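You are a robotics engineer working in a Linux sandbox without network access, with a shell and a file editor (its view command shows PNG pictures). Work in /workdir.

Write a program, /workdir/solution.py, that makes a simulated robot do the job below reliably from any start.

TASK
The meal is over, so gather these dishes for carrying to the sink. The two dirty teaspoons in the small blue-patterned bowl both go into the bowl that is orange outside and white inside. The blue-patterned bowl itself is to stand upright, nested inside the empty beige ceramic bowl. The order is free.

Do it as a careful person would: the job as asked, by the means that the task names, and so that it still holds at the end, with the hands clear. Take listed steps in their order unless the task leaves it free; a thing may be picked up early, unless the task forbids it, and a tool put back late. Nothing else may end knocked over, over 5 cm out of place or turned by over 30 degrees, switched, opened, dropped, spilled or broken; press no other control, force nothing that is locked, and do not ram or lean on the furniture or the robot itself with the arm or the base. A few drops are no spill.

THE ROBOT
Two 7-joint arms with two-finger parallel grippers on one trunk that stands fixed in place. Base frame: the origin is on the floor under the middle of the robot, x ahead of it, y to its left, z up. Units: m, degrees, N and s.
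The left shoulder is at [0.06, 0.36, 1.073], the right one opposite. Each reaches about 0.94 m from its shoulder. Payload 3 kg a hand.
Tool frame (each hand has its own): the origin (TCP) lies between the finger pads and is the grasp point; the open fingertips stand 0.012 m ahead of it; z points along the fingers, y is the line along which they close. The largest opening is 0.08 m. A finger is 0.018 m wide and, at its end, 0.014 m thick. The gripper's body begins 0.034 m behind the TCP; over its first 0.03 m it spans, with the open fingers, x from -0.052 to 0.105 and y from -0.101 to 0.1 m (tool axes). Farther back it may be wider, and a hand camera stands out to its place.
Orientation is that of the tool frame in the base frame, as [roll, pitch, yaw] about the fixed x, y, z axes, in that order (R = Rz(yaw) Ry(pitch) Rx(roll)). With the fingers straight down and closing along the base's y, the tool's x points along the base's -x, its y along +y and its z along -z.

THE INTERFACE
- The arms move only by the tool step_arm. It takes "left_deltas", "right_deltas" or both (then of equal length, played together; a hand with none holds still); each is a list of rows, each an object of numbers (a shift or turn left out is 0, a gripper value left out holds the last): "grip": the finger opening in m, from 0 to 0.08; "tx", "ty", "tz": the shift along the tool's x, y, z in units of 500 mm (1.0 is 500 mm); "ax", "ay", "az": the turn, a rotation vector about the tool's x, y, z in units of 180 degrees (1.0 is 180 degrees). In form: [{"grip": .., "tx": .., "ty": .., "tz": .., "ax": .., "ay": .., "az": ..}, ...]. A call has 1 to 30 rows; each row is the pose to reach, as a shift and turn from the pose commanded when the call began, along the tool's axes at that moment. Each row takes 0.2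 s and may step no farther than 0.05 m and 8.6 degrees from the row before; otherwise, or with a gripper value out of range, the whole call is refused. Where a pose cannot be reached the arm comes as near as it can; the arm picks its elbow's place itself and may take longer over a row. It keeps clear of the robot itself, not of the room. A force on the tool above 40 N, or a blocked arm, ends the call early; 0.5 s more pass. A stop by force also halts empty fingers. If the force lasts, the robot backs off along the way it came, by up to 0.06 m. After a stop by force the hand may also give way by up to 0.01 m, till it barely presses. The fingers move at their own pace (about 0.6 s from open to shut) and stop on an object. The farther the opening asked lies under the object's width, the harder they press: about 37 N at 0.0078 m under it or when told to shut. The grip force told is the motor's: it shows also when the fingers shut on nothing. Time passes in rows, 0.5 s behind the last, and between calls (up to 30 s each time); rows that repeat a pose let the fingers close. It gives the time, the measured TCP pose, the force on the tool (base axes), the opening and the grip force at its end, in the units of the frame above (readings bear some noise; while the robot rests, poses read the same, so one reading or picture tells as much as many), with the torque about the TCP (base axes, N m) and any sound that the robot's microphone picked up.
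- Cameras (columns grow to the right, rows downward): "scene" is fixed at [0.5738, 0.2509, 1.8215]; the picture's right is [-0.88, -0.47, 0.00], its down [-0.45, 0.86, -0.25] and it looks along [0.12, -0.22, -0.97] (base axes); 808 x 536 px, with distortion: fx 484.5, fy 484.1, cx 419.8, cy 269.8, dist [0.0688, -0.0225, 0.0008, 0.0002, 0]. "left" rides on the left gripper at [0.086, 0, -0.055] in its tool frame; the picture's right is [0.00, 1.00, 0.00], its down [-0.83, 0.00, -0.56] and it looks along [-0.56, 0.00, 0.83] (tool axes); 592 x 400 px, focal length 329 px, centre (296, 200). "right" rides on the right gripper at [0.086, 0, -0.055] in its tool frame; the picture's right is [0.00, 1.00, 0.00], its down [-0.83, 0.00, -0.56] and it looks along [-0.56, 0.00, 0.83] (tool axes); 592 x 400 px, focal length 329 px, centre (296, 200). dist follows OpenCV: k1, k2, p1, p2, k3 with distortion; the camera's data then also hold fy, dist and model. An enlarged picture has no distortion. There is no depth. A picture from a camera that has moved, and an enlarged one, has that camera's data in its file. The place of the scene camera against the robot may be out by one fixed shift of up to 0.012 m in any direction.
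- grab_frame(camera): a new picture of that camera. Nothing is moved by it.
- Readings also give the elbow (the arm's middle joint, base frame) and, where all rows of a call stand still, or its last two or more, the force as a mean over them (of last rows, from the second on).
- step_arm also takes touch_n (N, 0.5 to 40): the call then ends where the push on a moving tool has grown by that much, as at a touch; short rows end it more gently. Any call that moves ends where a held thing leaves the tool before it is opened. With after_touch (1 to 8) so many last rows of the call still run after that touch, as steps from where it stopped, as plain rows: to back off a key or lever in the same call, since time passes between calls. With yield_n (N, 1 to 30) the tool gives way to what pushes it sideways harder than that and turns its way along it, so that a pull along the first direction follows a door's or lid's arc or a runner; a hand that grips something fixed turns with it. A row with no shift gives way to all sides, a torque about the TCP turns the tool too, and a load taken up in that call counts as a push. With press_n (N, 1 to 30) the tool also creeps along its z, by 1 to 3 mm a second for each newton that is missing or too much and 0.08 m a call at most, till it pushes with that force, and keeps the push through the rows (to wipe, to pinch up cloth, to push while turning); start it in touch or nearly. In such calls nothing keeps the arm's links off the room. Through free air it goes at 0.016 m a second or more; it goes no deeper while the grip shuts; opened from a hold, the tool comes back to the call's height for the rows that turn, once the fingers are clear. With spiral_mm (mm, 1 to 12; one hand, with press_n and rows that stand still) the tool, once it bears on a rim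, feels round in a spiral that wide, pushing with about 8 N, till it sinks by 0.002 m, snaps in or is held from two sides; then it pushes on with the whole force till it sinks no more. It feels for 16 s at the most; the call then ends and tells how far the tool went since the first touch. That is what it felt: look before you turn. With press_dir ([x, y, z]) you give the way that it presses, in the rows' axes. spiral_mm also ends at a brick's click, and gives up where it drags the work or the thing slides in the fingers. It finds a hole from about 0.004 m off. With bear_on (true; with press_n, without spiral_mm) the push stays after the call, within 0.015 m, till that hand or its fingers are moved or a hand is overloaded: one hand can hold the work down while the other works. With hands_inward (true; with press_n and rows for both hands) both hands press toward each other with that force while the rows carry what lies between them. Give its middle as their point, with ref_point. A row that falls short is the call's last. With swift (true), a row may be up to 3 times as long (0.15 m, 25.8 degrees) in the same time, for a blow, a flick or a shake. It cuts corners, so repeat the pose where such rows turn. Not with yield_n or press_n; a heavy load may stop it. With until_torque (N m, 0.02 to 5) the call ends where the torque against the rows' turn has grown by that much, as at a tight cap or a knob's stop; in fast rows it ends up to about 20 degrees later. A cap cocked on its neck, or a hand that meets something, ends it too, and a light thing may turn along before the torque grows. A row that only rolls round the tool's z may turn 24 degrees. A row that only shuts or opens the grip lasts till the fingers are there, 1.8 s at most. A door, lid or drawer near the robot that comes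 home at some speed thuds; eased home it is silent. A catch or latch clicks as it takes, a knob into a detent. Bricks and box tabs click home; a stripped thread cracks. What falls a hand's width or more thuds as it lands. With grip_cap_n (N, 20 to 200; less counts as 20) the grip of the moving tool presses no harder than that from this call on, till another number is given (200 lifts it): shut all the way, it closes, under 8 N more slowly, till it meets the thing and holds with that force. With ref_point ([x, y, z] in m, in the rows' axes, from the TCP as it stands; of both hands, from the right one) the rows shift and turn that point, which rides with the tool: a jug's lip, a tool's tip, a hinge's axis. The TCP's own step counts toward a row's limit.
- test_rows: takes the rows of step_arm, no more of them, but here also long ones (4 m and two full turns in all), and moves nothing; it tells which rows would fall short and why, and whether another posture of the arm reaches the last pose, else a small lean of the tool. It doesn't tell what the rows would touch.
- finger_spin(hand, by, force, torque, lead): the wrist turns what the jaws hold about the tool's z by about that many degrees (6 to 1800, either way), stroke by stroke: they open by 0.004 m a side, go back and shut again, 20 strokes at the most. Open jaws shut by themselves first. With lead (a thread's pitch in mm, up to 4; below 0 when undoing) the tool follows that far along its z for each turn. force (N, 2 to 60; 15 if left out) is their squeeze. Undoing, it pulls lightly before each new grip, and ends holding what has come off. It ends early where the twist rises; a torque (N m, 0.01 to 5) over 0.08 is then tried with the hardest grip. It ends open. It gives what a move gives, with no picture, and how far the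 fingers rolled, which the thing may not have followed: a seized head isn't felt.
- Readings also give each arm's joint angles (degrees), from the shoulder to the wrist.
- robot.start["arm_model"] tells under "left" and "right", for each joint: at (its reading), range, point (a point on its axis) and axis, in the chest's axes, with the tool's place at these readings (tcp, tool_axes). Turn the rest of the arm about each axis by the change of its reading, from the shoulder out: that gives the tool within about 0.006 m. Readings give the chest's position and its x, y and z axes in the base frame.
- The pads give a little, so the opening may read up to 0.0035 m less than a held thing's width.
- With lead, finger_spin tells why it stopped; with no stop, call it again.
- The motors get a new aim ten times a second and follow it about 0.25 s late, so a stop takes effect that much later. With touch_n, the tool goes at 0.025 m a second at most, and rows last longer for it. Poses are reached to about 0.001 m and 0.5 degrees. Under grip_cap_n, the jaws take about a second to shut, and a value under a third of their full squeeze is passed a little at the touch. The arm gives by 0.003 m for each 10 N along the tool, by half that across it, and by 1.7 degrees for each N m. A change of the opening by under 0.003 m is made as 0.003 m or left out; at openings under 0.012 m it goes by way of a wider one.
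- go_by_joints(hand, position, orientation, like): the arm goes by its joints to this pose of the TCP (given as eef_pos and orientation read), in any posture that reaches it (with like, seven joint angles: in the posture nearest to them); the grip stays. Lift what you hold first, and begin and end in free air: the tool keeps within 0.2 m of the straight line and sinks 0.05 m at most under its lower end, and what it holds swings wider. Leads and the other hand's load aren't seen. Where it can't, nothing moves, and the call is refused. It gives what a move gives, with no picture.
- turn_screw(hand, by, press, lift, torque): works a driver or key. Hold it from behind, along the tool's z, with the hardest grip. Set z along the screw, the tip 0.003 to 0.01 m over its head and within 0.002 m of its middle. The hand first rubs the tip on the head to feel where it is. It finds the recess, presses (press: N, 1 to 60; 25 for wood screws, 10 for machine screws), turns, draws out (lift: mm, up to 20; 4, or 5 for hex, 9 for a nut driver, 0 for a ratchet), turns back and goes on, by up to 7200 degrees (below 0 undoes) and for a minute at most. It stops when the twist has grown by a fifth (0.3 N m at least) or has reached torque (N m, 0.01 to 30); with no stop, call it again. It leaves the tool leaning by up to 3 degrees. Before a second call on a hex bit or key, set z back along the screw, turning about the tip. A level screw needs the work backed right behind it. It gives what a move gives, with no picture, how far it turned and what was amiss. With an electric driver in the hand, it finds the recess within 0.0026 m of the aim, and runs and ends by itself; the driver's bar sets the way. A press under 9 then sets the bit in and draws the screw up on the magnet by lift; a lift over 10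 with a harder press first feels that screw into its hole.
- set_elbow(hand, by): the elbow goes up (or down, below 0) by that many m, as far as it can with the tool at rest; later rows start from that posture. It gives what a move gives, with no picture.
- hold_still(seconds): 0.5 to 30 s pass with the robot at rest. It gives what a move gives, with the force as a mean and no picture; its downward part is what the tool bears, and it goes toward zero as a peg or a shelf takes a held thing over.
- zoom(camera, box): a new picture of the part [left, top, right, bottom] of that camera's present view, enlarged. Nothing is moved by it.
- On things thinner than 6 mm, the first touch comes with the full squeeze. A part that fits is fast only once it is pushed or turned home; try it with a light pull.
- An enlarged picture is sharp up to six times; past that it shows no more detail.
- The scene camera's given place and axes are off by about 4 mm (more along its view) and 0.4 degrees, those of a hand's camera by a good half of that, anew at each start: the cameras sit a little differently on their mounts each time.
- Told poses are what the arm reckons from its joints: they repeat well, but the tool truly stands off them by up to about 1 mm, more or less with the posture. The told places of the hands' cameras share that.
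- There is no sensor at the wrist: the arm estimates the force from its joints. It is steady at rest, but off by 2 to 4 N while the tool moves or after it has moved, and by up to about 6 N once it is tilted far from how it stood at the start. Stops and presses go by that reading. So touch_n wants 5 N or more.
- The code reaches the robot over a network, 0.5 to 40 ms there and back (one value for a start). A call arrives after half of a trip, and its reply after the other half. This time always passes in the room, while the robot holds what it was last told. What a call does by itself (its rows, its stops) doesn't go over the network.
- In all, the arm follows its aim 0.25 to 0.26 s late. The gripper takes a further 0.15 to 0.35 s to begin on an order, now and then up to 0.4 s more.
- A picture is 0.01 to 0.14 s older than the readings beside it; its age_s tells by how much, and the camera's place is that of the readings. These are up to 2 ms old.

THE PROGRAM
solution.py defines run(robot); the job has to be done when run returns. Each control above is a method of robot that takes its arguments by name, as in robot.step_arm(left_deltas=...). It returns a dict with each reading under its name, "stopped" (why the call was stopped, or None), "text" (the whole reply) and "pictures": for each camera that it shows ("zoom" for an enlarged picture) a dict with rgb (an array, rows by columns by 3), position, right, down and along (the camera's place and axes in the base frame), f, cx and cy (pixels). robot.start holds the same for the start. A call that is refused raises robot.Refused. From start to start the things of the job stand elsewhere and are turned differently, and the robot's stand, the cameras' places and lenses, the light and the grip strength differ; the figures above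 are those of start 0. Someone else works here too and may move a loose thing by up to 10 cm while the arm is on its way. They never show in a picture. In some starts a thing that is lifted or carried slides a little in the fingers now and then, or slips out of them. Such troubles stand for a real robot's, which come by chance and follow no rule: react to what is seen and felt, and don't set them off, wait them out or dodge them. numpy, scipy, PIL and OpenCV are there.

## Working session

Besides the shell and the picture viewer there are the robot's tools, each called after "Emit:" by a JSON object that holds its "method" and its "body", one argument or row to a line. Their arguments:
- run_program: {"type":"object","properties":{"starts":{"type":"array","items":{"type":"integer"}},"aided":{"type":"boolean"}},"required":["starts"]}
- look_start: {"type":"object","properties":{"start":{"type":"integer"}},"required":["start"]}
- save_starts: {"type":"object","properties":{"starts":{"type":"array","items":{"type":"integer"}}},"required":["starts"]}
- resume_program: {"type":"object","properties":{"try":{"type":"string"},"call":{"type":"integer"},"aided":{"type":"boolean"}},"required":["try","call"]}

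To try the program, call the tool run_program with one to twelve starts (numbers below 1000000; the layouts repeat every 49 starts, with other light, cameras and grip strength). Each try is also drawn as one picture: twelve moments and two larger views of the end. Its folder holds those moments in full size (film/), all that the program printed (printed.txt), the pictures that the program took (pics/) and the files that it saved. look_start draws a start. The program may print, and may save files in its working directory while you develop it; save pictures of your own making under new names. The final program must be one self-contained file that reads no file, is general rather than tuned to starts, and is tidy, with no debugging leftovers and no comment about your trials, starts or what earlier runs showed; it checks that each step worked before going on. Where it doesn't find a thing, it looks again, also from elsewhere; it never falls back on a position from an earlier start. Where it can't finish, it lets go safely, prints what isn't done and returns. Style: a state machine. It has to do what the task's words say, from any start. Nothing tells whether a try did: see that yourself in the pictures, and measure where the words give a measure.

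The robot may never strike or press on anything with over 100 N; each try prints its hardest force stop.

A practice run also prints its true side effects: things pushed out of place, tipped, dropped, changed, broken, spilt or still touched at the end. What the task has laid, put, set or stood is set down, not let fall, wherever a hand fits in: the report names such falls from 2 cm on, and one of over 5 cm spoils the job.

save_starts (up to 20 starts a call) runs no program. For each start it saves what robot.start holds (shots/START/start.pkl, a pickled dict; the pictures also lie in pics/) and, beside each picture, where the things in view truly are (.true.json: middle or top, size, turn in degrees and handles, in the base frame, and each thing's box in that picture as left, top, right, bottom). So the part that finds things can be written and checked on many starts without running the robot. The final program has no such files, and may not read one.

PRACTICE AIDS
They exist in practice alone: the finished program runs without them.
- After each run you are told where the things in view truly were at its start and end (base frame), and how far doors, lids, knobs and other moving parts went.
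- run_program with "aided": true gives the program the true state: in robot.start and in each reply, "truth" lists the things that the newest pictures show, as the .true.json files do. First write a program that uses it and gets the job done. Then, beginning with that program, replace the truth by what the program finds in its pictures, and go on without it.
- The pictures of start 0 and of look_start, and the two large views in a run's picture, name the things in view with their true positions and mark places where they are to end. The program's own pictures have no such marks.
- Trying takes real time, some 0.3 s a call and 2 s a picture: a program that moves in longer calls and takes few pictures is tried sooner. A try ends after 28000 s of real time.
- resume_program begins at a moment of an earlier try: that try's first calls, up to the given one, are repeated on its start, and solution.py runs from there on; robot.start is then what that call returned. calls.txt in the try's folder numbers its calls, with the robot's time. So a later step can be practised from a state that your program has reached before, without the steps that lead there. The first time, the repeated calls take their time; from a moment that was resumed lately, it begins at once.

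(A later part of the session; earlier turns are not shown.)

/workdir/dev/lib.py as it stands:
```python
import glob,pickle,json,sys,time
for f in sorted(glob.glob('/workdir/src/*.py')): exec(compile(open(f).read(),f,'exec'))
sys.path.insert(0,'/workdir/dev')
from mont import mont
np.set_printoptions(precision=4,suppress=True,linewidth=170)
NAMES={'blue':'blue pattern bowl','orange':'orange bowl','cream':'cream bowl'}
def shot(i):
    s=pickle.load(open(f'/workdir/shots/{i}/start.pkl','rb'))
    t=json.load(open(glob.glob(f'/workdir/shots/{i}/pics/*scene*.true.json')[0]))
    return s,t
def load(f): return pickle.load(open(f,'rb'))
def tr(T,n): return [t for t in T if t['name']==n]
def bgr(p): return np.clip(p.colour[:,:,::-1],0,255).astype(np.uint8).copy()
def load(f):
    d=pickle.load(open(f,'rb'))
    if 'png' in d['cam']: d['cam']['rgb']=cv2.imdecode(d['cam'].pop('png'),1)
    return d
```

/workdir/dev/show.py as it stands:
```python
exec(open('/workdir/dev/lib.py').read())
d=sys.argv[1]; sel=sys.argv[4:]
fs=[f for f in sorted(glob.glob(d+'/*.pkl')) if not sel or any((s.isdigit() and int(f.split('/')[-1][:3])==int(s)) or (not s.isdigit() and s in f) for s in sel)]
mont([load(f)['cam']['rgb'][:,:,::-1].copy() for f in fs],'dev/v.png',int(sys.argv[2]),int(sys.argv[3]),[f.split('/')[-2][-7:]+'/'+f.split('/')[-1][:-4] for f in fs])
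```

```bash
cd /workdir; cut -c1-230 runs/008_start2/log.txt | sed 's/ \+/ /g'
```

```text
STATE SURVEY
 c1 go_b right t1.9 [0.441, -0.2322, 1.2474] [14, -38, 0, 133, 13, 70, -42] F [1.2, 0.7, -0.2] w 0.0799 
 c2 go_b left t4.2 [0.4419, 0.2312, 1.2479] [14, -38, 0, 133, 13, 69, -41] F [-1.1, -2.5, 0.3] w 0.0799 
 [1] find_bowls 0.3s {'blue': '[ 0.85 -0.026 0.803] err 16', 'cream': '[0.7 0.242 0.801] err 13', 'orange': '[ 0.77 -0.322 0.825] err 17'}
STATE FIND_SPOON
 c4 go_b right t7.4 [0.7672, -0.2724, 1.0169] [14, 36, 0, 76, -28, 76, -70] F [2.0, -0.9, 0.4] w 0.0799 
 [2] spot_bowl 0.7s orange [0.66 0.21 0.25] [ 0.7736 -0.3069 0.825 ] err 3
 [3] spot_bowl 0.6s orange [0.5 0.2 0.19] [ 0.7726 -0.3035 0.825 ] err 2
 c7 go_b right t12.0 [0.8046, -0.0445, 0.9945] [21, 39, 3, 83, -3, 30, -178] F [2.0, 1.2, 1.0] w 0.0799 
 [4] spot_bowl 0.4s blue [0.73 0.24 0.23] [ 0.8481 -0.0077 0.803 ] err 3
 [5] spot_bowl 0.5s blue [0.58 0.21 0.2 ] [ 0.8477 -0.0082 0.803 ] err 3
 c10 go_b right t13.9 [0.753, 0.0154, 0.9725] [28, 36, 1, 93, -8, 19, -170] F [1.0, 0.4, 0.3] w 0.0799 
 c12 go_b right t15.6 [0.8369, -0.0126, 0.9813] [24, 53, 1, 58, -1, 47, -180] F [0.6, -0.2, -0.1] w 0.0799 
 c14 go_b right t17.4 [0.8016, -0.0945, 0.9728] [17, 36, 3, 93, 3, 19, -188] F [1.5, 1.2, -0.5] w 0.0799 
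 [8] find_spoons 3.6s N=2 [0.56 0.66] [ 0.8347 -0.0399 0.7907] [-105. 22. -2.] err [-1. 1. -0.] 3 | [0.46 0.67] [ 0.8657 -0.0405 0.7921] [-64. 24. -11.] err [ 0. -0. -1.] 9 REST 
STATE GRIP_SPOON
 [8] plan_spoon_grasp 0.2s [ 0.8242 -0.0802 0.8098] hd -102 lean [ 7. -2. -0.] open 0.036
 c16 go_b right t25.0 [0.8057, -0.0872, 0.9598] [21, 50, 0, 60, -4, 63, -56] F [1.1, 1.2, 0.4] w 0.0799 
 c17 step right t26.6 [0.8177, -0.0788, 0.86] [21, 62, 0, 54, -5, 58, -55] F [-0.2, 0.9, 1.1] w 0.036 
 [9] spot_bowl 0.4s blue [0.55 0.21 0.19] [ 0.8513 -0.008 0.803 ] err 2
 c19 step right t28.6 [0.8207, -0.0801, 0.8342] [21, 65, 0, 52, -5, 57, -55] F [1.7, -0.5, -0.2] w 0.036 
 [10] spot_bowl 0.4s blue [0.53 0.26 0.19] [ 0.8512 -0.0077 0.803 ] err 3
 c21 step right t30.6 [0.8243, -0.0793, 0.8095] [21, 70, 0, 47, -5, 58, -55] F [0.9, 0.0, 0.3] w 0.036 
 [11] spot_bowl 0.4s blue [0.49 0.25 0.18] [ 0.8486 -0.0077 0.803 ] err 3
 c23 step right t32.1 [0.8243, -0.0794, 0.8096] [21, 70, 0, 47, -5, 58, -55] F [0.8, 0.0, -0.3] w 0.011 
 c24 step right t33.6 [0.8242, -0.0797, 0.8602] [21, 64, 0, 50, -5, 60, -55] F [1.3, -0.1, -1.0] w 0.011 
 c25 step right t35.1 [0.8047, -0.0873, 0.9594] [20, 50, 1, 61, -6, 63, -55] F [0.6, -0.2, 0.3] w 0.011 
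STATE LAY_SPOON
 c26 step right t37.8 [0.731, -0.3324, 0.9605] [9, 28, -7, 97, 4, 56, -32] F [1.5, 1.3, -0.2] w 0.011 
 [12] spot_bowl 0.5s orange [0.53 0.19 0.18] [ 0.7752 -0.3041 0.825 ] err 4
 c29 step right t39.3 [0.7316, -0.3336, 0.9299] [8, 30, -7, 98, 4, 52, -32] F [0.7, -0.1, -0.5] w 0.011 
 [14] fit_held_spoon 1.1s ('0.71 pitch 23 (exp 22) [ 0.0458 -0.0004] roll 0', ('miderr', array([2., 1., 1.])))
 [14] plan_laying 0.1s [ 0.7476 -0.3427 0.8413] hd -149 lean [-18. -11. -0.]
 c31 step right t41.7 [0.7476, -0.3429, 0.9598] [10, 45, -10, 66, -3, 88, -28] F [0.1, -0.2, -1.0] w 0.011 
 c32 step right t43.5 [0.7468, -0.3434, 0.8815] [10, 50, -9, 69, -3, 80, -27] F [0.5, -1.0, 0.8] w 0.011 
 [15] spot_bowl 0.5s orange [0.4 0.19 0.18] NONE
 [16] spot_bowl 0.5s orange [0.44 0.13 0.13] [ 0.7687 -0.3063 0.825 ] err 3
 c35 step right t46.9 [0.7473, -0.3424, 0.8419] [10, 53, -9, 70, -3, 76, -27] F [0.6, -0.9, 0.3] w 0.011 
 [17] spot_bowl 0.6s orange [0.42 0.19 0.19] [ 0.7681 -0.3004 0.825 ] err 5
 c37 step right t48.9 [0.7473, -0.3424, 0.8419] [10, 53, -9, 70, -3, 76, -27] F [0.6, -1.1, 0.3] w 0.02 
 c38 step right t50.6 [0.7479, -0.3422, 0.8915] [12, 49, -11, 69, -2, 81, -28] F [0.3, -1.3, 0.1] w 0.02 
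STATE COUNT_SPOONS
 c39 step right t51.7 [0.7544, -0.3384, 0.9598] [11, 47, -11, 62, -2, 90, -29] F [1.1, -1.1, -0.6] w 0.02 
 c40 go_b right t53.4 [0.7698, -0.2577, 1.0167] [16, 37, -1, 74, -28, 76, -71] F [1.0, -1.0, -0.2] w 0.02 
 [18] spot_bowl 0.5s orange [0.67 0.24 0.24] [ 0.7715 -0.3041 0.825 ] err 1
 [19] spot_bowl 0.5s orange [0.45 0.2 0.19] [ 0.7737 -0.3034 0.825 ] err 3
 c43 go_b right t55.4 [0.729, -0.209, 0.9712] [23, 36, -2, 83, -34, 75, -60] F [1.0, -1.2, 0.0] w 0.02 
 c45 go_b right t56.9 [0.8128, -0.2516, 0.9763] [15, 50, -1, 58, -27, 79, -73] F [1.3, -0.1, 0.0] w 0.02 
 c47 go_b right t58.6 [0.7366, -0.3071, 0.984] [8, 29, 1, 92, -24, 63, -74] F [1.0, -1.3, 0.7] w 0.02 
 [22] find_spoons 2.9s N=1 [0.64 0.79] [ 0.7672 -0.3272 0.7916] [-151. 30. 9.] err [-1. 0. -2.] 3 REST [0.46 0. ] err [ 6. 8. 10.] 17
STATE FIND_SPOON
 c49 go_b right t62.7 [0.7673, -0.2548, 1.0162] [15, 36, 0, 75, -28, 76, -70] F [1.8, -2.1, 0.2] w 0.02 
 [23] spot_bowl 0.6s orange [0.66 0.21 0.24] [ 0.7715 -0.3038 0.825 ] err 1
 [24] spot_bowl 0.5s orange [0.46 0.2 0.2 ] [ 0.7731 -0.303 0.825 ] err 3
 c52 go_b right t67.0 [0.8029, -0.0282, 0.9944] [22, 40, 2, 80, -3, 32, -178] F [0.7, 0.7, -0.1] w 0.02 
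 [25] spot_bowl 0.3s blue [0.74 0.26 0.22] [ 0.8486 -0.0073 0.803 ] err 3
 [26] spot_bowl 0.4s blue [0.61 0.19 0.19] [ 0.8475 -0.008 0.803 ] err 3
 c55 go_b right t69.0 [0.7533, 0.016, 0.9725] [28, 36, 0, 93, -7, 19, -170] F [0.8, 0.3, -0.7] w 0.02 
 c57 go_b right t70.7 [0.8372, -0.0125, 0.9819] [23, 53, 2, 57, -1, 47, -179] F [0.2, 0.1, 1.0] w 0.02 
 c59 go_b right t72.4 [0.8022, -0.0936, 0.9731] [17, 36, 3, 93, 3, 19, -187] F [1.0, 1.1, 0.8] w 0.02 
 [29] find_spoons 3.4s N=1 [0.59 0.68] [ 0.8665 -0.0407 0.7898] [-64. 25. 3.] err [ 1. 1. -0.] 4 REST [0.14 0.07] err [ 15. -36. -43.] 86
STATE GRIP_SPOON
 [29] plan_spoon_grasp 1.4s [ 0.8843 -0.0773 0.811 ] hd -55 lean [29. 3. -0.] open 0.036
 c61 go_b right t80.0 [0.8656, -0.0837, 0.9597] [20, 51, 0, 66, -11, 35, -99] F [0.7, 1.1, -1.1] w 0.02 
 c62 step right t81.5 [0.8605, -0.0799, 0.8559] [20, 60, -1, 66, -12, 25, -95] F [1.7, 0.5, 0.1] w 0.0358 
 [30] spot_bowl 0.4s blue [0.54 0.19 0.16] [ 0.8519 -0.0086 0.803 ] err 2
 c64 step right t83.6 [0.872, -0.0784, 0.8324] [20, 66, -1, 58, -12, 28, -96] F [1.0, 0.1, 0.5] w 0.0358 
 [31] spot_bowl 0.4s blue [0.5 0.34 0.2 ] [ 0.8511 -0.0084 0.803 ] err 2
 c66 step right t85.5 [0.8841, -0.0779, 0.8106] [19, 73, 0, 48, -12, 30, -98] F [0.5, 0.2, 0.2] w 0.0358 
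 [32] spot_bowl 0.4s blue [0.49 0.43 0.27] [ 0.8476 -0.0079 0.803 ] err 3
 c68 step right t87.1 [0.884, -0.0777, 0.8105] [19, 73, 0, 48, -12, 30, -98] F [0.3, 0.2, 0.0] w 0.0022 
 c69 step right t88.6 [0.8845, -0.0779, 0.8602] [19, 66, 0, 54, -12, 32, -98] F [1.2, 0.2, -0.8] w 0.0022 
 c70 step right t90.1 [0.8648, -0.0835, 0.9598] [18, 51, 2, 67, -12, 34, -98] F [1.1, 0.8, -1.1] w 0.0022 
STATE LAY_SPOON
 c71 step right t93.9 [0.7287, -0.3302, 0.9609] [13, 28, -12, 97, 6, 56, -33] F [0.9, 0.1, 0.4] w 0.0022 
 [33] spot_bowl 0.5s orange [0.52 0.2 0.19] [ 0.7737 -0.3036 0.825 ] err 3
 c74 step right t95.5 [0.7295, -0.3298, 0.9296] [14, 30, -13, 98, 8, 52, -34] F [1.6, -0.4, 0.5] w 0.0022 
 [35] fit_held_spoon 0.9s ('0.61 pitch 11 (exp 13) [0.0477 0.0044] roll 270', ('miderr', array([ 5., -4., -3.])))
 [35] plan_laying 0.1s [ 0.7238 -0.3127 0.8429] hd -148 lean [-28. -18. -0.]
 c76 step right t98.3 [0.7239, -0.3128, 0.9602] [17, 53, -15, 54, -3, 104, -28] F [0.1, -2.0, -0.1] w 0.0022 
 c77 step right t100.0 [0.7234, -0.3124, 0.883] [16, 57, -14, 58, -2, 96, -26] F [1.1, -0.9, -0.4] w 0.0022 
 [36] spot_bowl 0.5s orange [0.44 0.2 0.2 ] [ 0.7718 -0.3087 0.825 ] err 4
 c79 step right t102.8 [0.724, -0.3127, 0.8428] [16, 60, -14, 58, -2, 93, -25] F [0.6, -1.6, -0.1] w 0.0022 
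 [37] spot_bowl 0.5s orange [0.41 0.19 0.19] [ 0.7717 -0.3088 0.825 ] err 4
 c81 step right t104.7 [0.724, -0.3125, 0.843] [16, 60, -14, 58, -2, 93, -26] F [0.8, -1.6, 0.0] w 0.0112 
 c82 step right t106.4 [0.7239, -0.3125, 0.8931] [16, 56, -14, 57, -3, 98, -26] F [0.5, -1.6, 0.6] w 0.0112 
STATE COUNT_SPOONS
 c83 step right t107.6 [0.7334, -0.3072, 0.9597] [15, 58, -14, 45, -3, 108, -28] F [1.3, -1.8, -0.7] w 0.0112 
 c84 go_b right t109.3 [0.7674, -0.2549, 1.0159] [15, 37, 0, 75, -28, 76, -70] F [0.6, -0.4, -0.9] w 0.0112 
 [38] spot_bowl 0.5s orange [0.65 0.25 0.21] [ 0.7708 -0.3041 0.825 ] err 1
 [39] spot_bowl 0.5s orange [0.44 0.2 0.2 ] [ 0.7737 -0.3033 0.825 ] err 3
 c87 go_b right t111.2 [0.7279, -0.2099, 0.9715] [22, 36, -1, 83, -34, 75, -60] F [1.3, -0.9, 0.6] w 0.0112 
 c89 go_b right t112.6 [0.8118, -0.2512, 0.976] [15, 50, 0, 58, -28, 79, -72] F [1.4, -0.9, 0.5] w 0.0112 
 c91 go_b right t114.5 [0.7355, -0.3069, 0.9836] [8, 28, 2, 92, -24, 63, -73] F [1.0, -1.1, -0.2] w 0.0112 
 [42] find_spoons 2.5s N=2 [0.56 0.77] [ 0.7682 -0.3277 0.7911] [-150. 30. 4.] err [-1. 0. -2.] 3 | [0.69 0.73] [ 0.7559 -0.305 0.7845] [-133. 24. 183.] err [ -7. 12. -13.] 45 REST 
STATE GRIP_BOWL
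 c93 go_b right t119.6 [0.4413, -0.2322, 1.2473] [13, -38, 0, 133, 13, 69, -42] F [0.8, -0.3, -0.6] w 0.0112 
 c94 go_b left t122.1 [0.6914, 0.1917, 0.9917] [22, 26, 0, 95, -30, 68, -65] F [-1.1, -0.6, 0.4] w 0.0799 
 [43] spot_bowl 0.5s cream [0.67 0.2 0.17] [0.6999 0.2553 0.801 ] err 0
 [44] spot_bowl 0.4s cream [0.65 0.12 0.12] [0.7024 0.2545 0.801 ] err 2
 c97 go_b left t126.4 [0.8026, 0.0141, 0.9933] [23, 41, 3, 79, -3, 32, -178] F [-1.1, -1.2, 0.9] w 0.0799 
 [45] spot_bowl 0.3s blue [0.73 0.19 0.17] [ 0.8466 -0.0089 0.803 ] err 4
 [46] spot_bowl 0.3s blue [0.68 0.25 0.16] [ 0.8495 -0.0109 0.803 ] err 1
 [46] plan_bowl_grasp 0.0s [0.7959 0.0149 0.793 ] hd 65 lean [14. -7. -0.] open 0.035
 c100 go_b left t129.9 [0.778, 0.0236, 0.9598] [24, 43, 1, 76, 0, 45, -90] F [-1.1, -0.1, 1.2] w 0.0799 
 c101 step left t131.7 [0.7781, 0.0232, 0.8607] [24, 51, 1, 77, -2, 36, -89] F [-0.4, -0.5, 2.8] w 0.0355 
 TRUE-MOVE blue [0.861, 0.055, 0.776] 0
 [47] spot_bowl 0.3s blue [0.44 0.29 0.24] [0.8601 0.0512 0.803 ] err 4
 c103 step left t132.8 [0.7788, 0.0225, 0.8596] [24, 52, 2, 77, -1, 36, -90] F [-0.5, 0.8, 3.1] w 0.0355 
STATE GRIP_BOWL
 c104 step left t134.3 [0.7735, 0.0253, 0.96] [23, 42, 2, 78, -2, 44, -89] F [-1.3, -0.9, 1.2] w 0.0355 
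 c105 go_b left t135.7 [0.6915, 0.2048, 0.9916] [21, 25, 0, 97, -30, 67, -64] F [-1.3, -0.5, -0.1] w 0.0355 
 [48] spot_bowl 0.4s cream [0.65 0.24 0.24] [0.6991 0.2558 0.801 ] err 1
 [49] spot_bowl 0.4s cream [0.63 0.26 0.16] [0.7023 0.2549 0.801 ] err 2
 c108 go_b left t139.9 [0.8092, 0.0716, 0.9935] [18, 38, 4, 84, -4, 30, -178] F [-2.5, -1.0, -0.7] w 0.0355 
 [50] spot_bowl 0.3s blue [0.74 0.18 0.17] [0.8578 0.0567 0.803 ] err 4
 [51] spot_bowl 0.3s blue [0.69 0.3 0.25] [0.8624 0.0543 0.803 ] err 2
 [51] plan_bowl_grasp 0.0s [0.8055 0.0765 0.793 ] hd 69 lean [15. -6. -0.] open 0.035
 c111 go_b left t143.4 [0.787, 0.084, 0.9595] [23, 40, -2, 82, 2, 43, -91] F [-1.5, -2.8, 2.8] w 0.0355 
 c112 step left t144.8 [0.7869, 0.0825, 0.8611] [22, 48, -1, 82, 1, 34, -91] F [-1.6, -1.2, 1.3] w 0.0355 
 [52] spot_bowl 0.3s blue [0.7 0.24 0.21] [0.862 0.0547 0.803 ] err 1
 c114 step left t147.4 [0.797, 0.0798, 0.8268] [21, 54, -1, 78, 1, 32, -91] F [-1.0, -3.4, -0.1] w 0.0355 
 [53] spot_bowl 0.3s blue [0.57 0.23 0.2 ] [0.8619 0.0548 0.803 ] err 1
 c116 step left t149.8 [0.8048, 0.0764, 0.7928] [21, 60, 0, 72, 1, 33, -90] F [-1.5, -1.7, 2.1] w 0.0355 
 [54] spot_bowl 0.4s blue [0.44 0.26 0.21] [0.8602 0.0507 0.803 ] err 4
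 c118 step left t151.3 [0.8051, 0.0761, 0.7939] [21, 59, 0, 72, 1, 32, -90] F [-0.7, -2.6, 4.0] w 0.0047 
 c119 step left t153.1 [0.8052, 0.0767, 0.8629] [21, 52, 0, 75, 0, 38, -90] F [-2.5, -0.6, -1.2] w 0.0047 
STATE SET_BOWL
 TRUE-MOVE blue [0.857, 0.058, 0.844] 1
 [56] held bowl 0.31 tilt 2.0 vs expected [ 0. -7. -5.] 2.7deg err [ 1. -9. -3.]
 [56] plan_setting 0.0s [0.6456 0.2622 0.8066] hd 89 lean [15. 1. -0.]
 c122 step left t156.3 [0.6465, 0.2621, 0.8672] [21, 22, -11, 128, 0, 16, -79] F [0.3, -2.5, 0.6] w 0.0047 
 TRUE-MOVE blue [0.701, 0.263, 0.848] 2
 [57] spot_bowl 0.4s cream [0.49 0.38 0.18] [0.7024 0.2508 0.801 ] err 5
 [59] held bowl 0.35 tilt 0.6 vs expected [ 2. -6. -5.] 2.9deg err [ 5. -8. -4.]
 [59] plan_setting 0.0s [0.6458 0.262 0.8066] hd 89 lean [15. 2. -0.]
 c126 step left t157.7 [0.6456, 0.2624, 0.8689] [22, 22, -12, 128, -1, 16, -78] F [-0.1, -1.5, -0.1] w 0.0047 
 [60] spot_bowl 0.4s cream [0.51 0.39 0.18] [0.7018 0.2544 0.801 ] err 2
 c128 step left t159.5 [0.6454, 0.2615, 0.8261] [21, 28, -11, 127, -1, 12, -78] F [-1.6, -0.1, 0.1] w 0.0047 
 TRUE-MOVE blue [0.7, 0.263, 0.807] 3
 [61] spot_bowl 0.4s cream [0.42 0.31 0.21] [0.7033 0.2514 0.801 ] err 5
 c130 step left t162.2 [0.6468, 0.2625, 0.8044] [20, 31, -9, 126, 0, 9, -78] F [0.2, 0.3, 2.7] w 0.0047 stopped in row 7 (left hand): the force on the tool changed by as much as was asked; the commanded pose now lies on the row's
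 c131 step left t163.4 [0.648, 0.2619, 0.805] [20, 31, -9, 126, 0, 9, -78] F [-0.6, -0.8, 4.1] w 0.0124 
 c132 step left t164.1 [0.648, 0.262, 0.805] [19, 31, -9, 126, 0, 9, -78] F [-0.7, -0.5, 4.1] w 0.0124 
 c133 step left t165.8 [0.6295, 0.2603, 0.8727] [22, 19, -12, 132, -3, 15, -76] F [-1.2, -0.5, -0.2] w 0.0126 
STATE CHECK_NEST
 c134 step left t167.2 [0.6237, 0.259, 0.9591] [23, 8, -12, 132, -6, 26, -75] F [-2.7, 0.9, -1.5] w 0.0126 
 c135 go_b left t168.8 [0.6642, 0.26, 0.9986] [14, 16, 0, 108, -24, 59, -72] F [-1.9, -0.5, 0.3] w 0.0126 
 TRUE-MOVE blue [0.7, 0.263, 0.783] 0
 TRUE-MOVE cream [0.696, 0.255, 0.776] 0
 c137 go_b left t170.4 [0.735, 0.1981, 0.9917] [20, 33, 0, 84, -29, 71, -68] F [-3.3, -1.4, 0.7] w 0.0126 
 c139 go_b left t171.6 [0.6489, 0.1633, 0.986] [27, 24, 0, 100, -36, 72, -56] F [-0.7, 0.5, 0.7] w 0.0126 
 nest [np.float32(0.6500337), np.float32(0.7183742), array([0.0048, 0.007 , 0.0083]), np.float64(4.675563605964063)]
STATE FINAL_CHECK
STATE FINISH
 c141 go_b left t174.9 [0.4418, 0.2312, 1.2475] [14, -38, 0, 133, 13, 69, -42] F [-1.0, 0.0, 1.0] w 0.0126 
Spoons in the orange bowl: 2; nested: True
real 195 robot 174.9 pics 64
```

View /workdir/runs/008_start2/film.png

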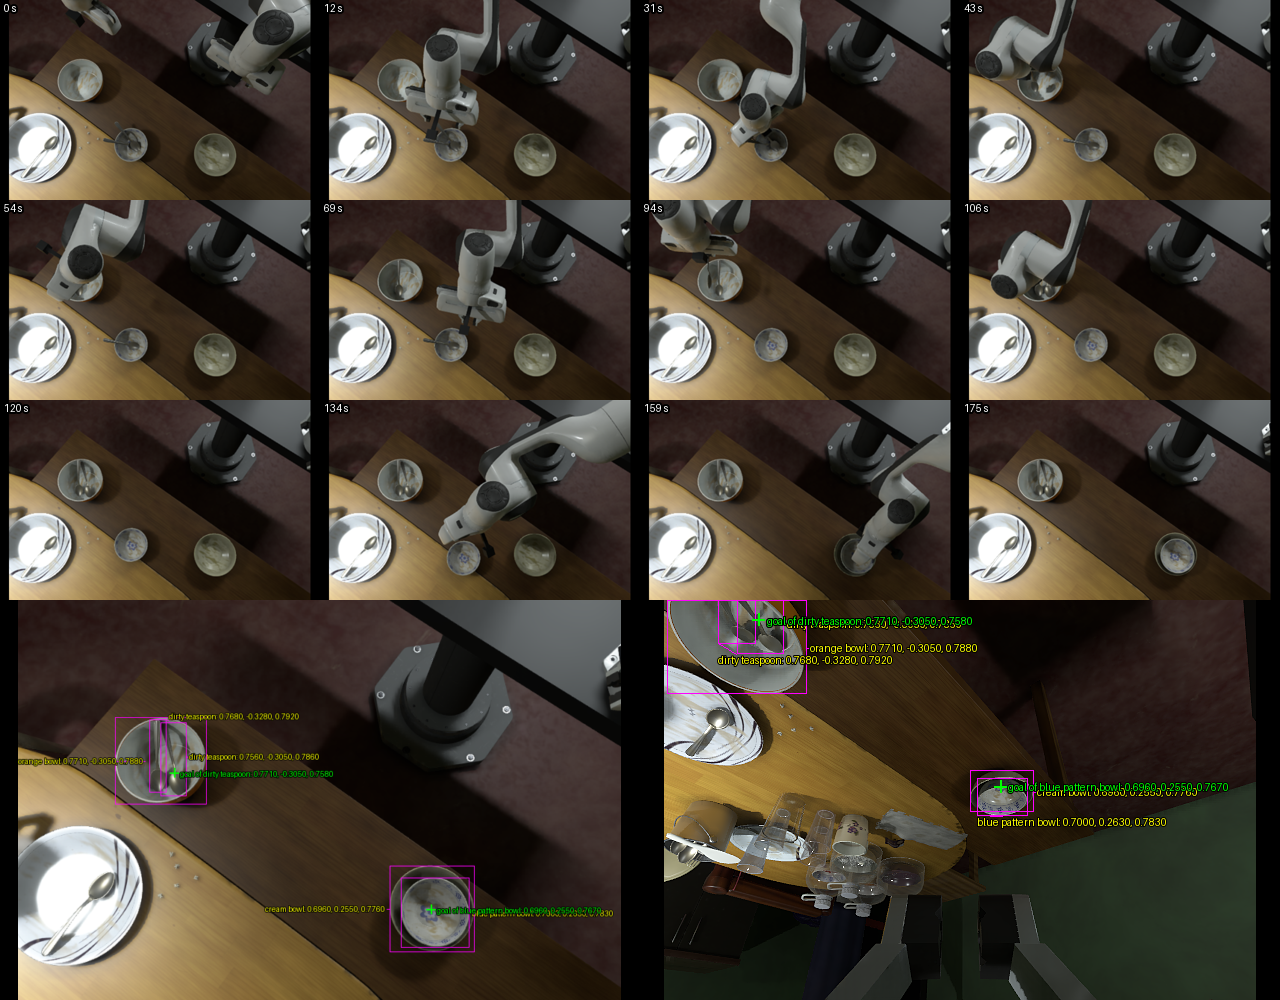

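```bash
cd /workdir; python3 dev/show.py runs/008_start2 4 480 13 15 17 32 54 55 56 57 58 59 61 63
```

```text
(no output)
```

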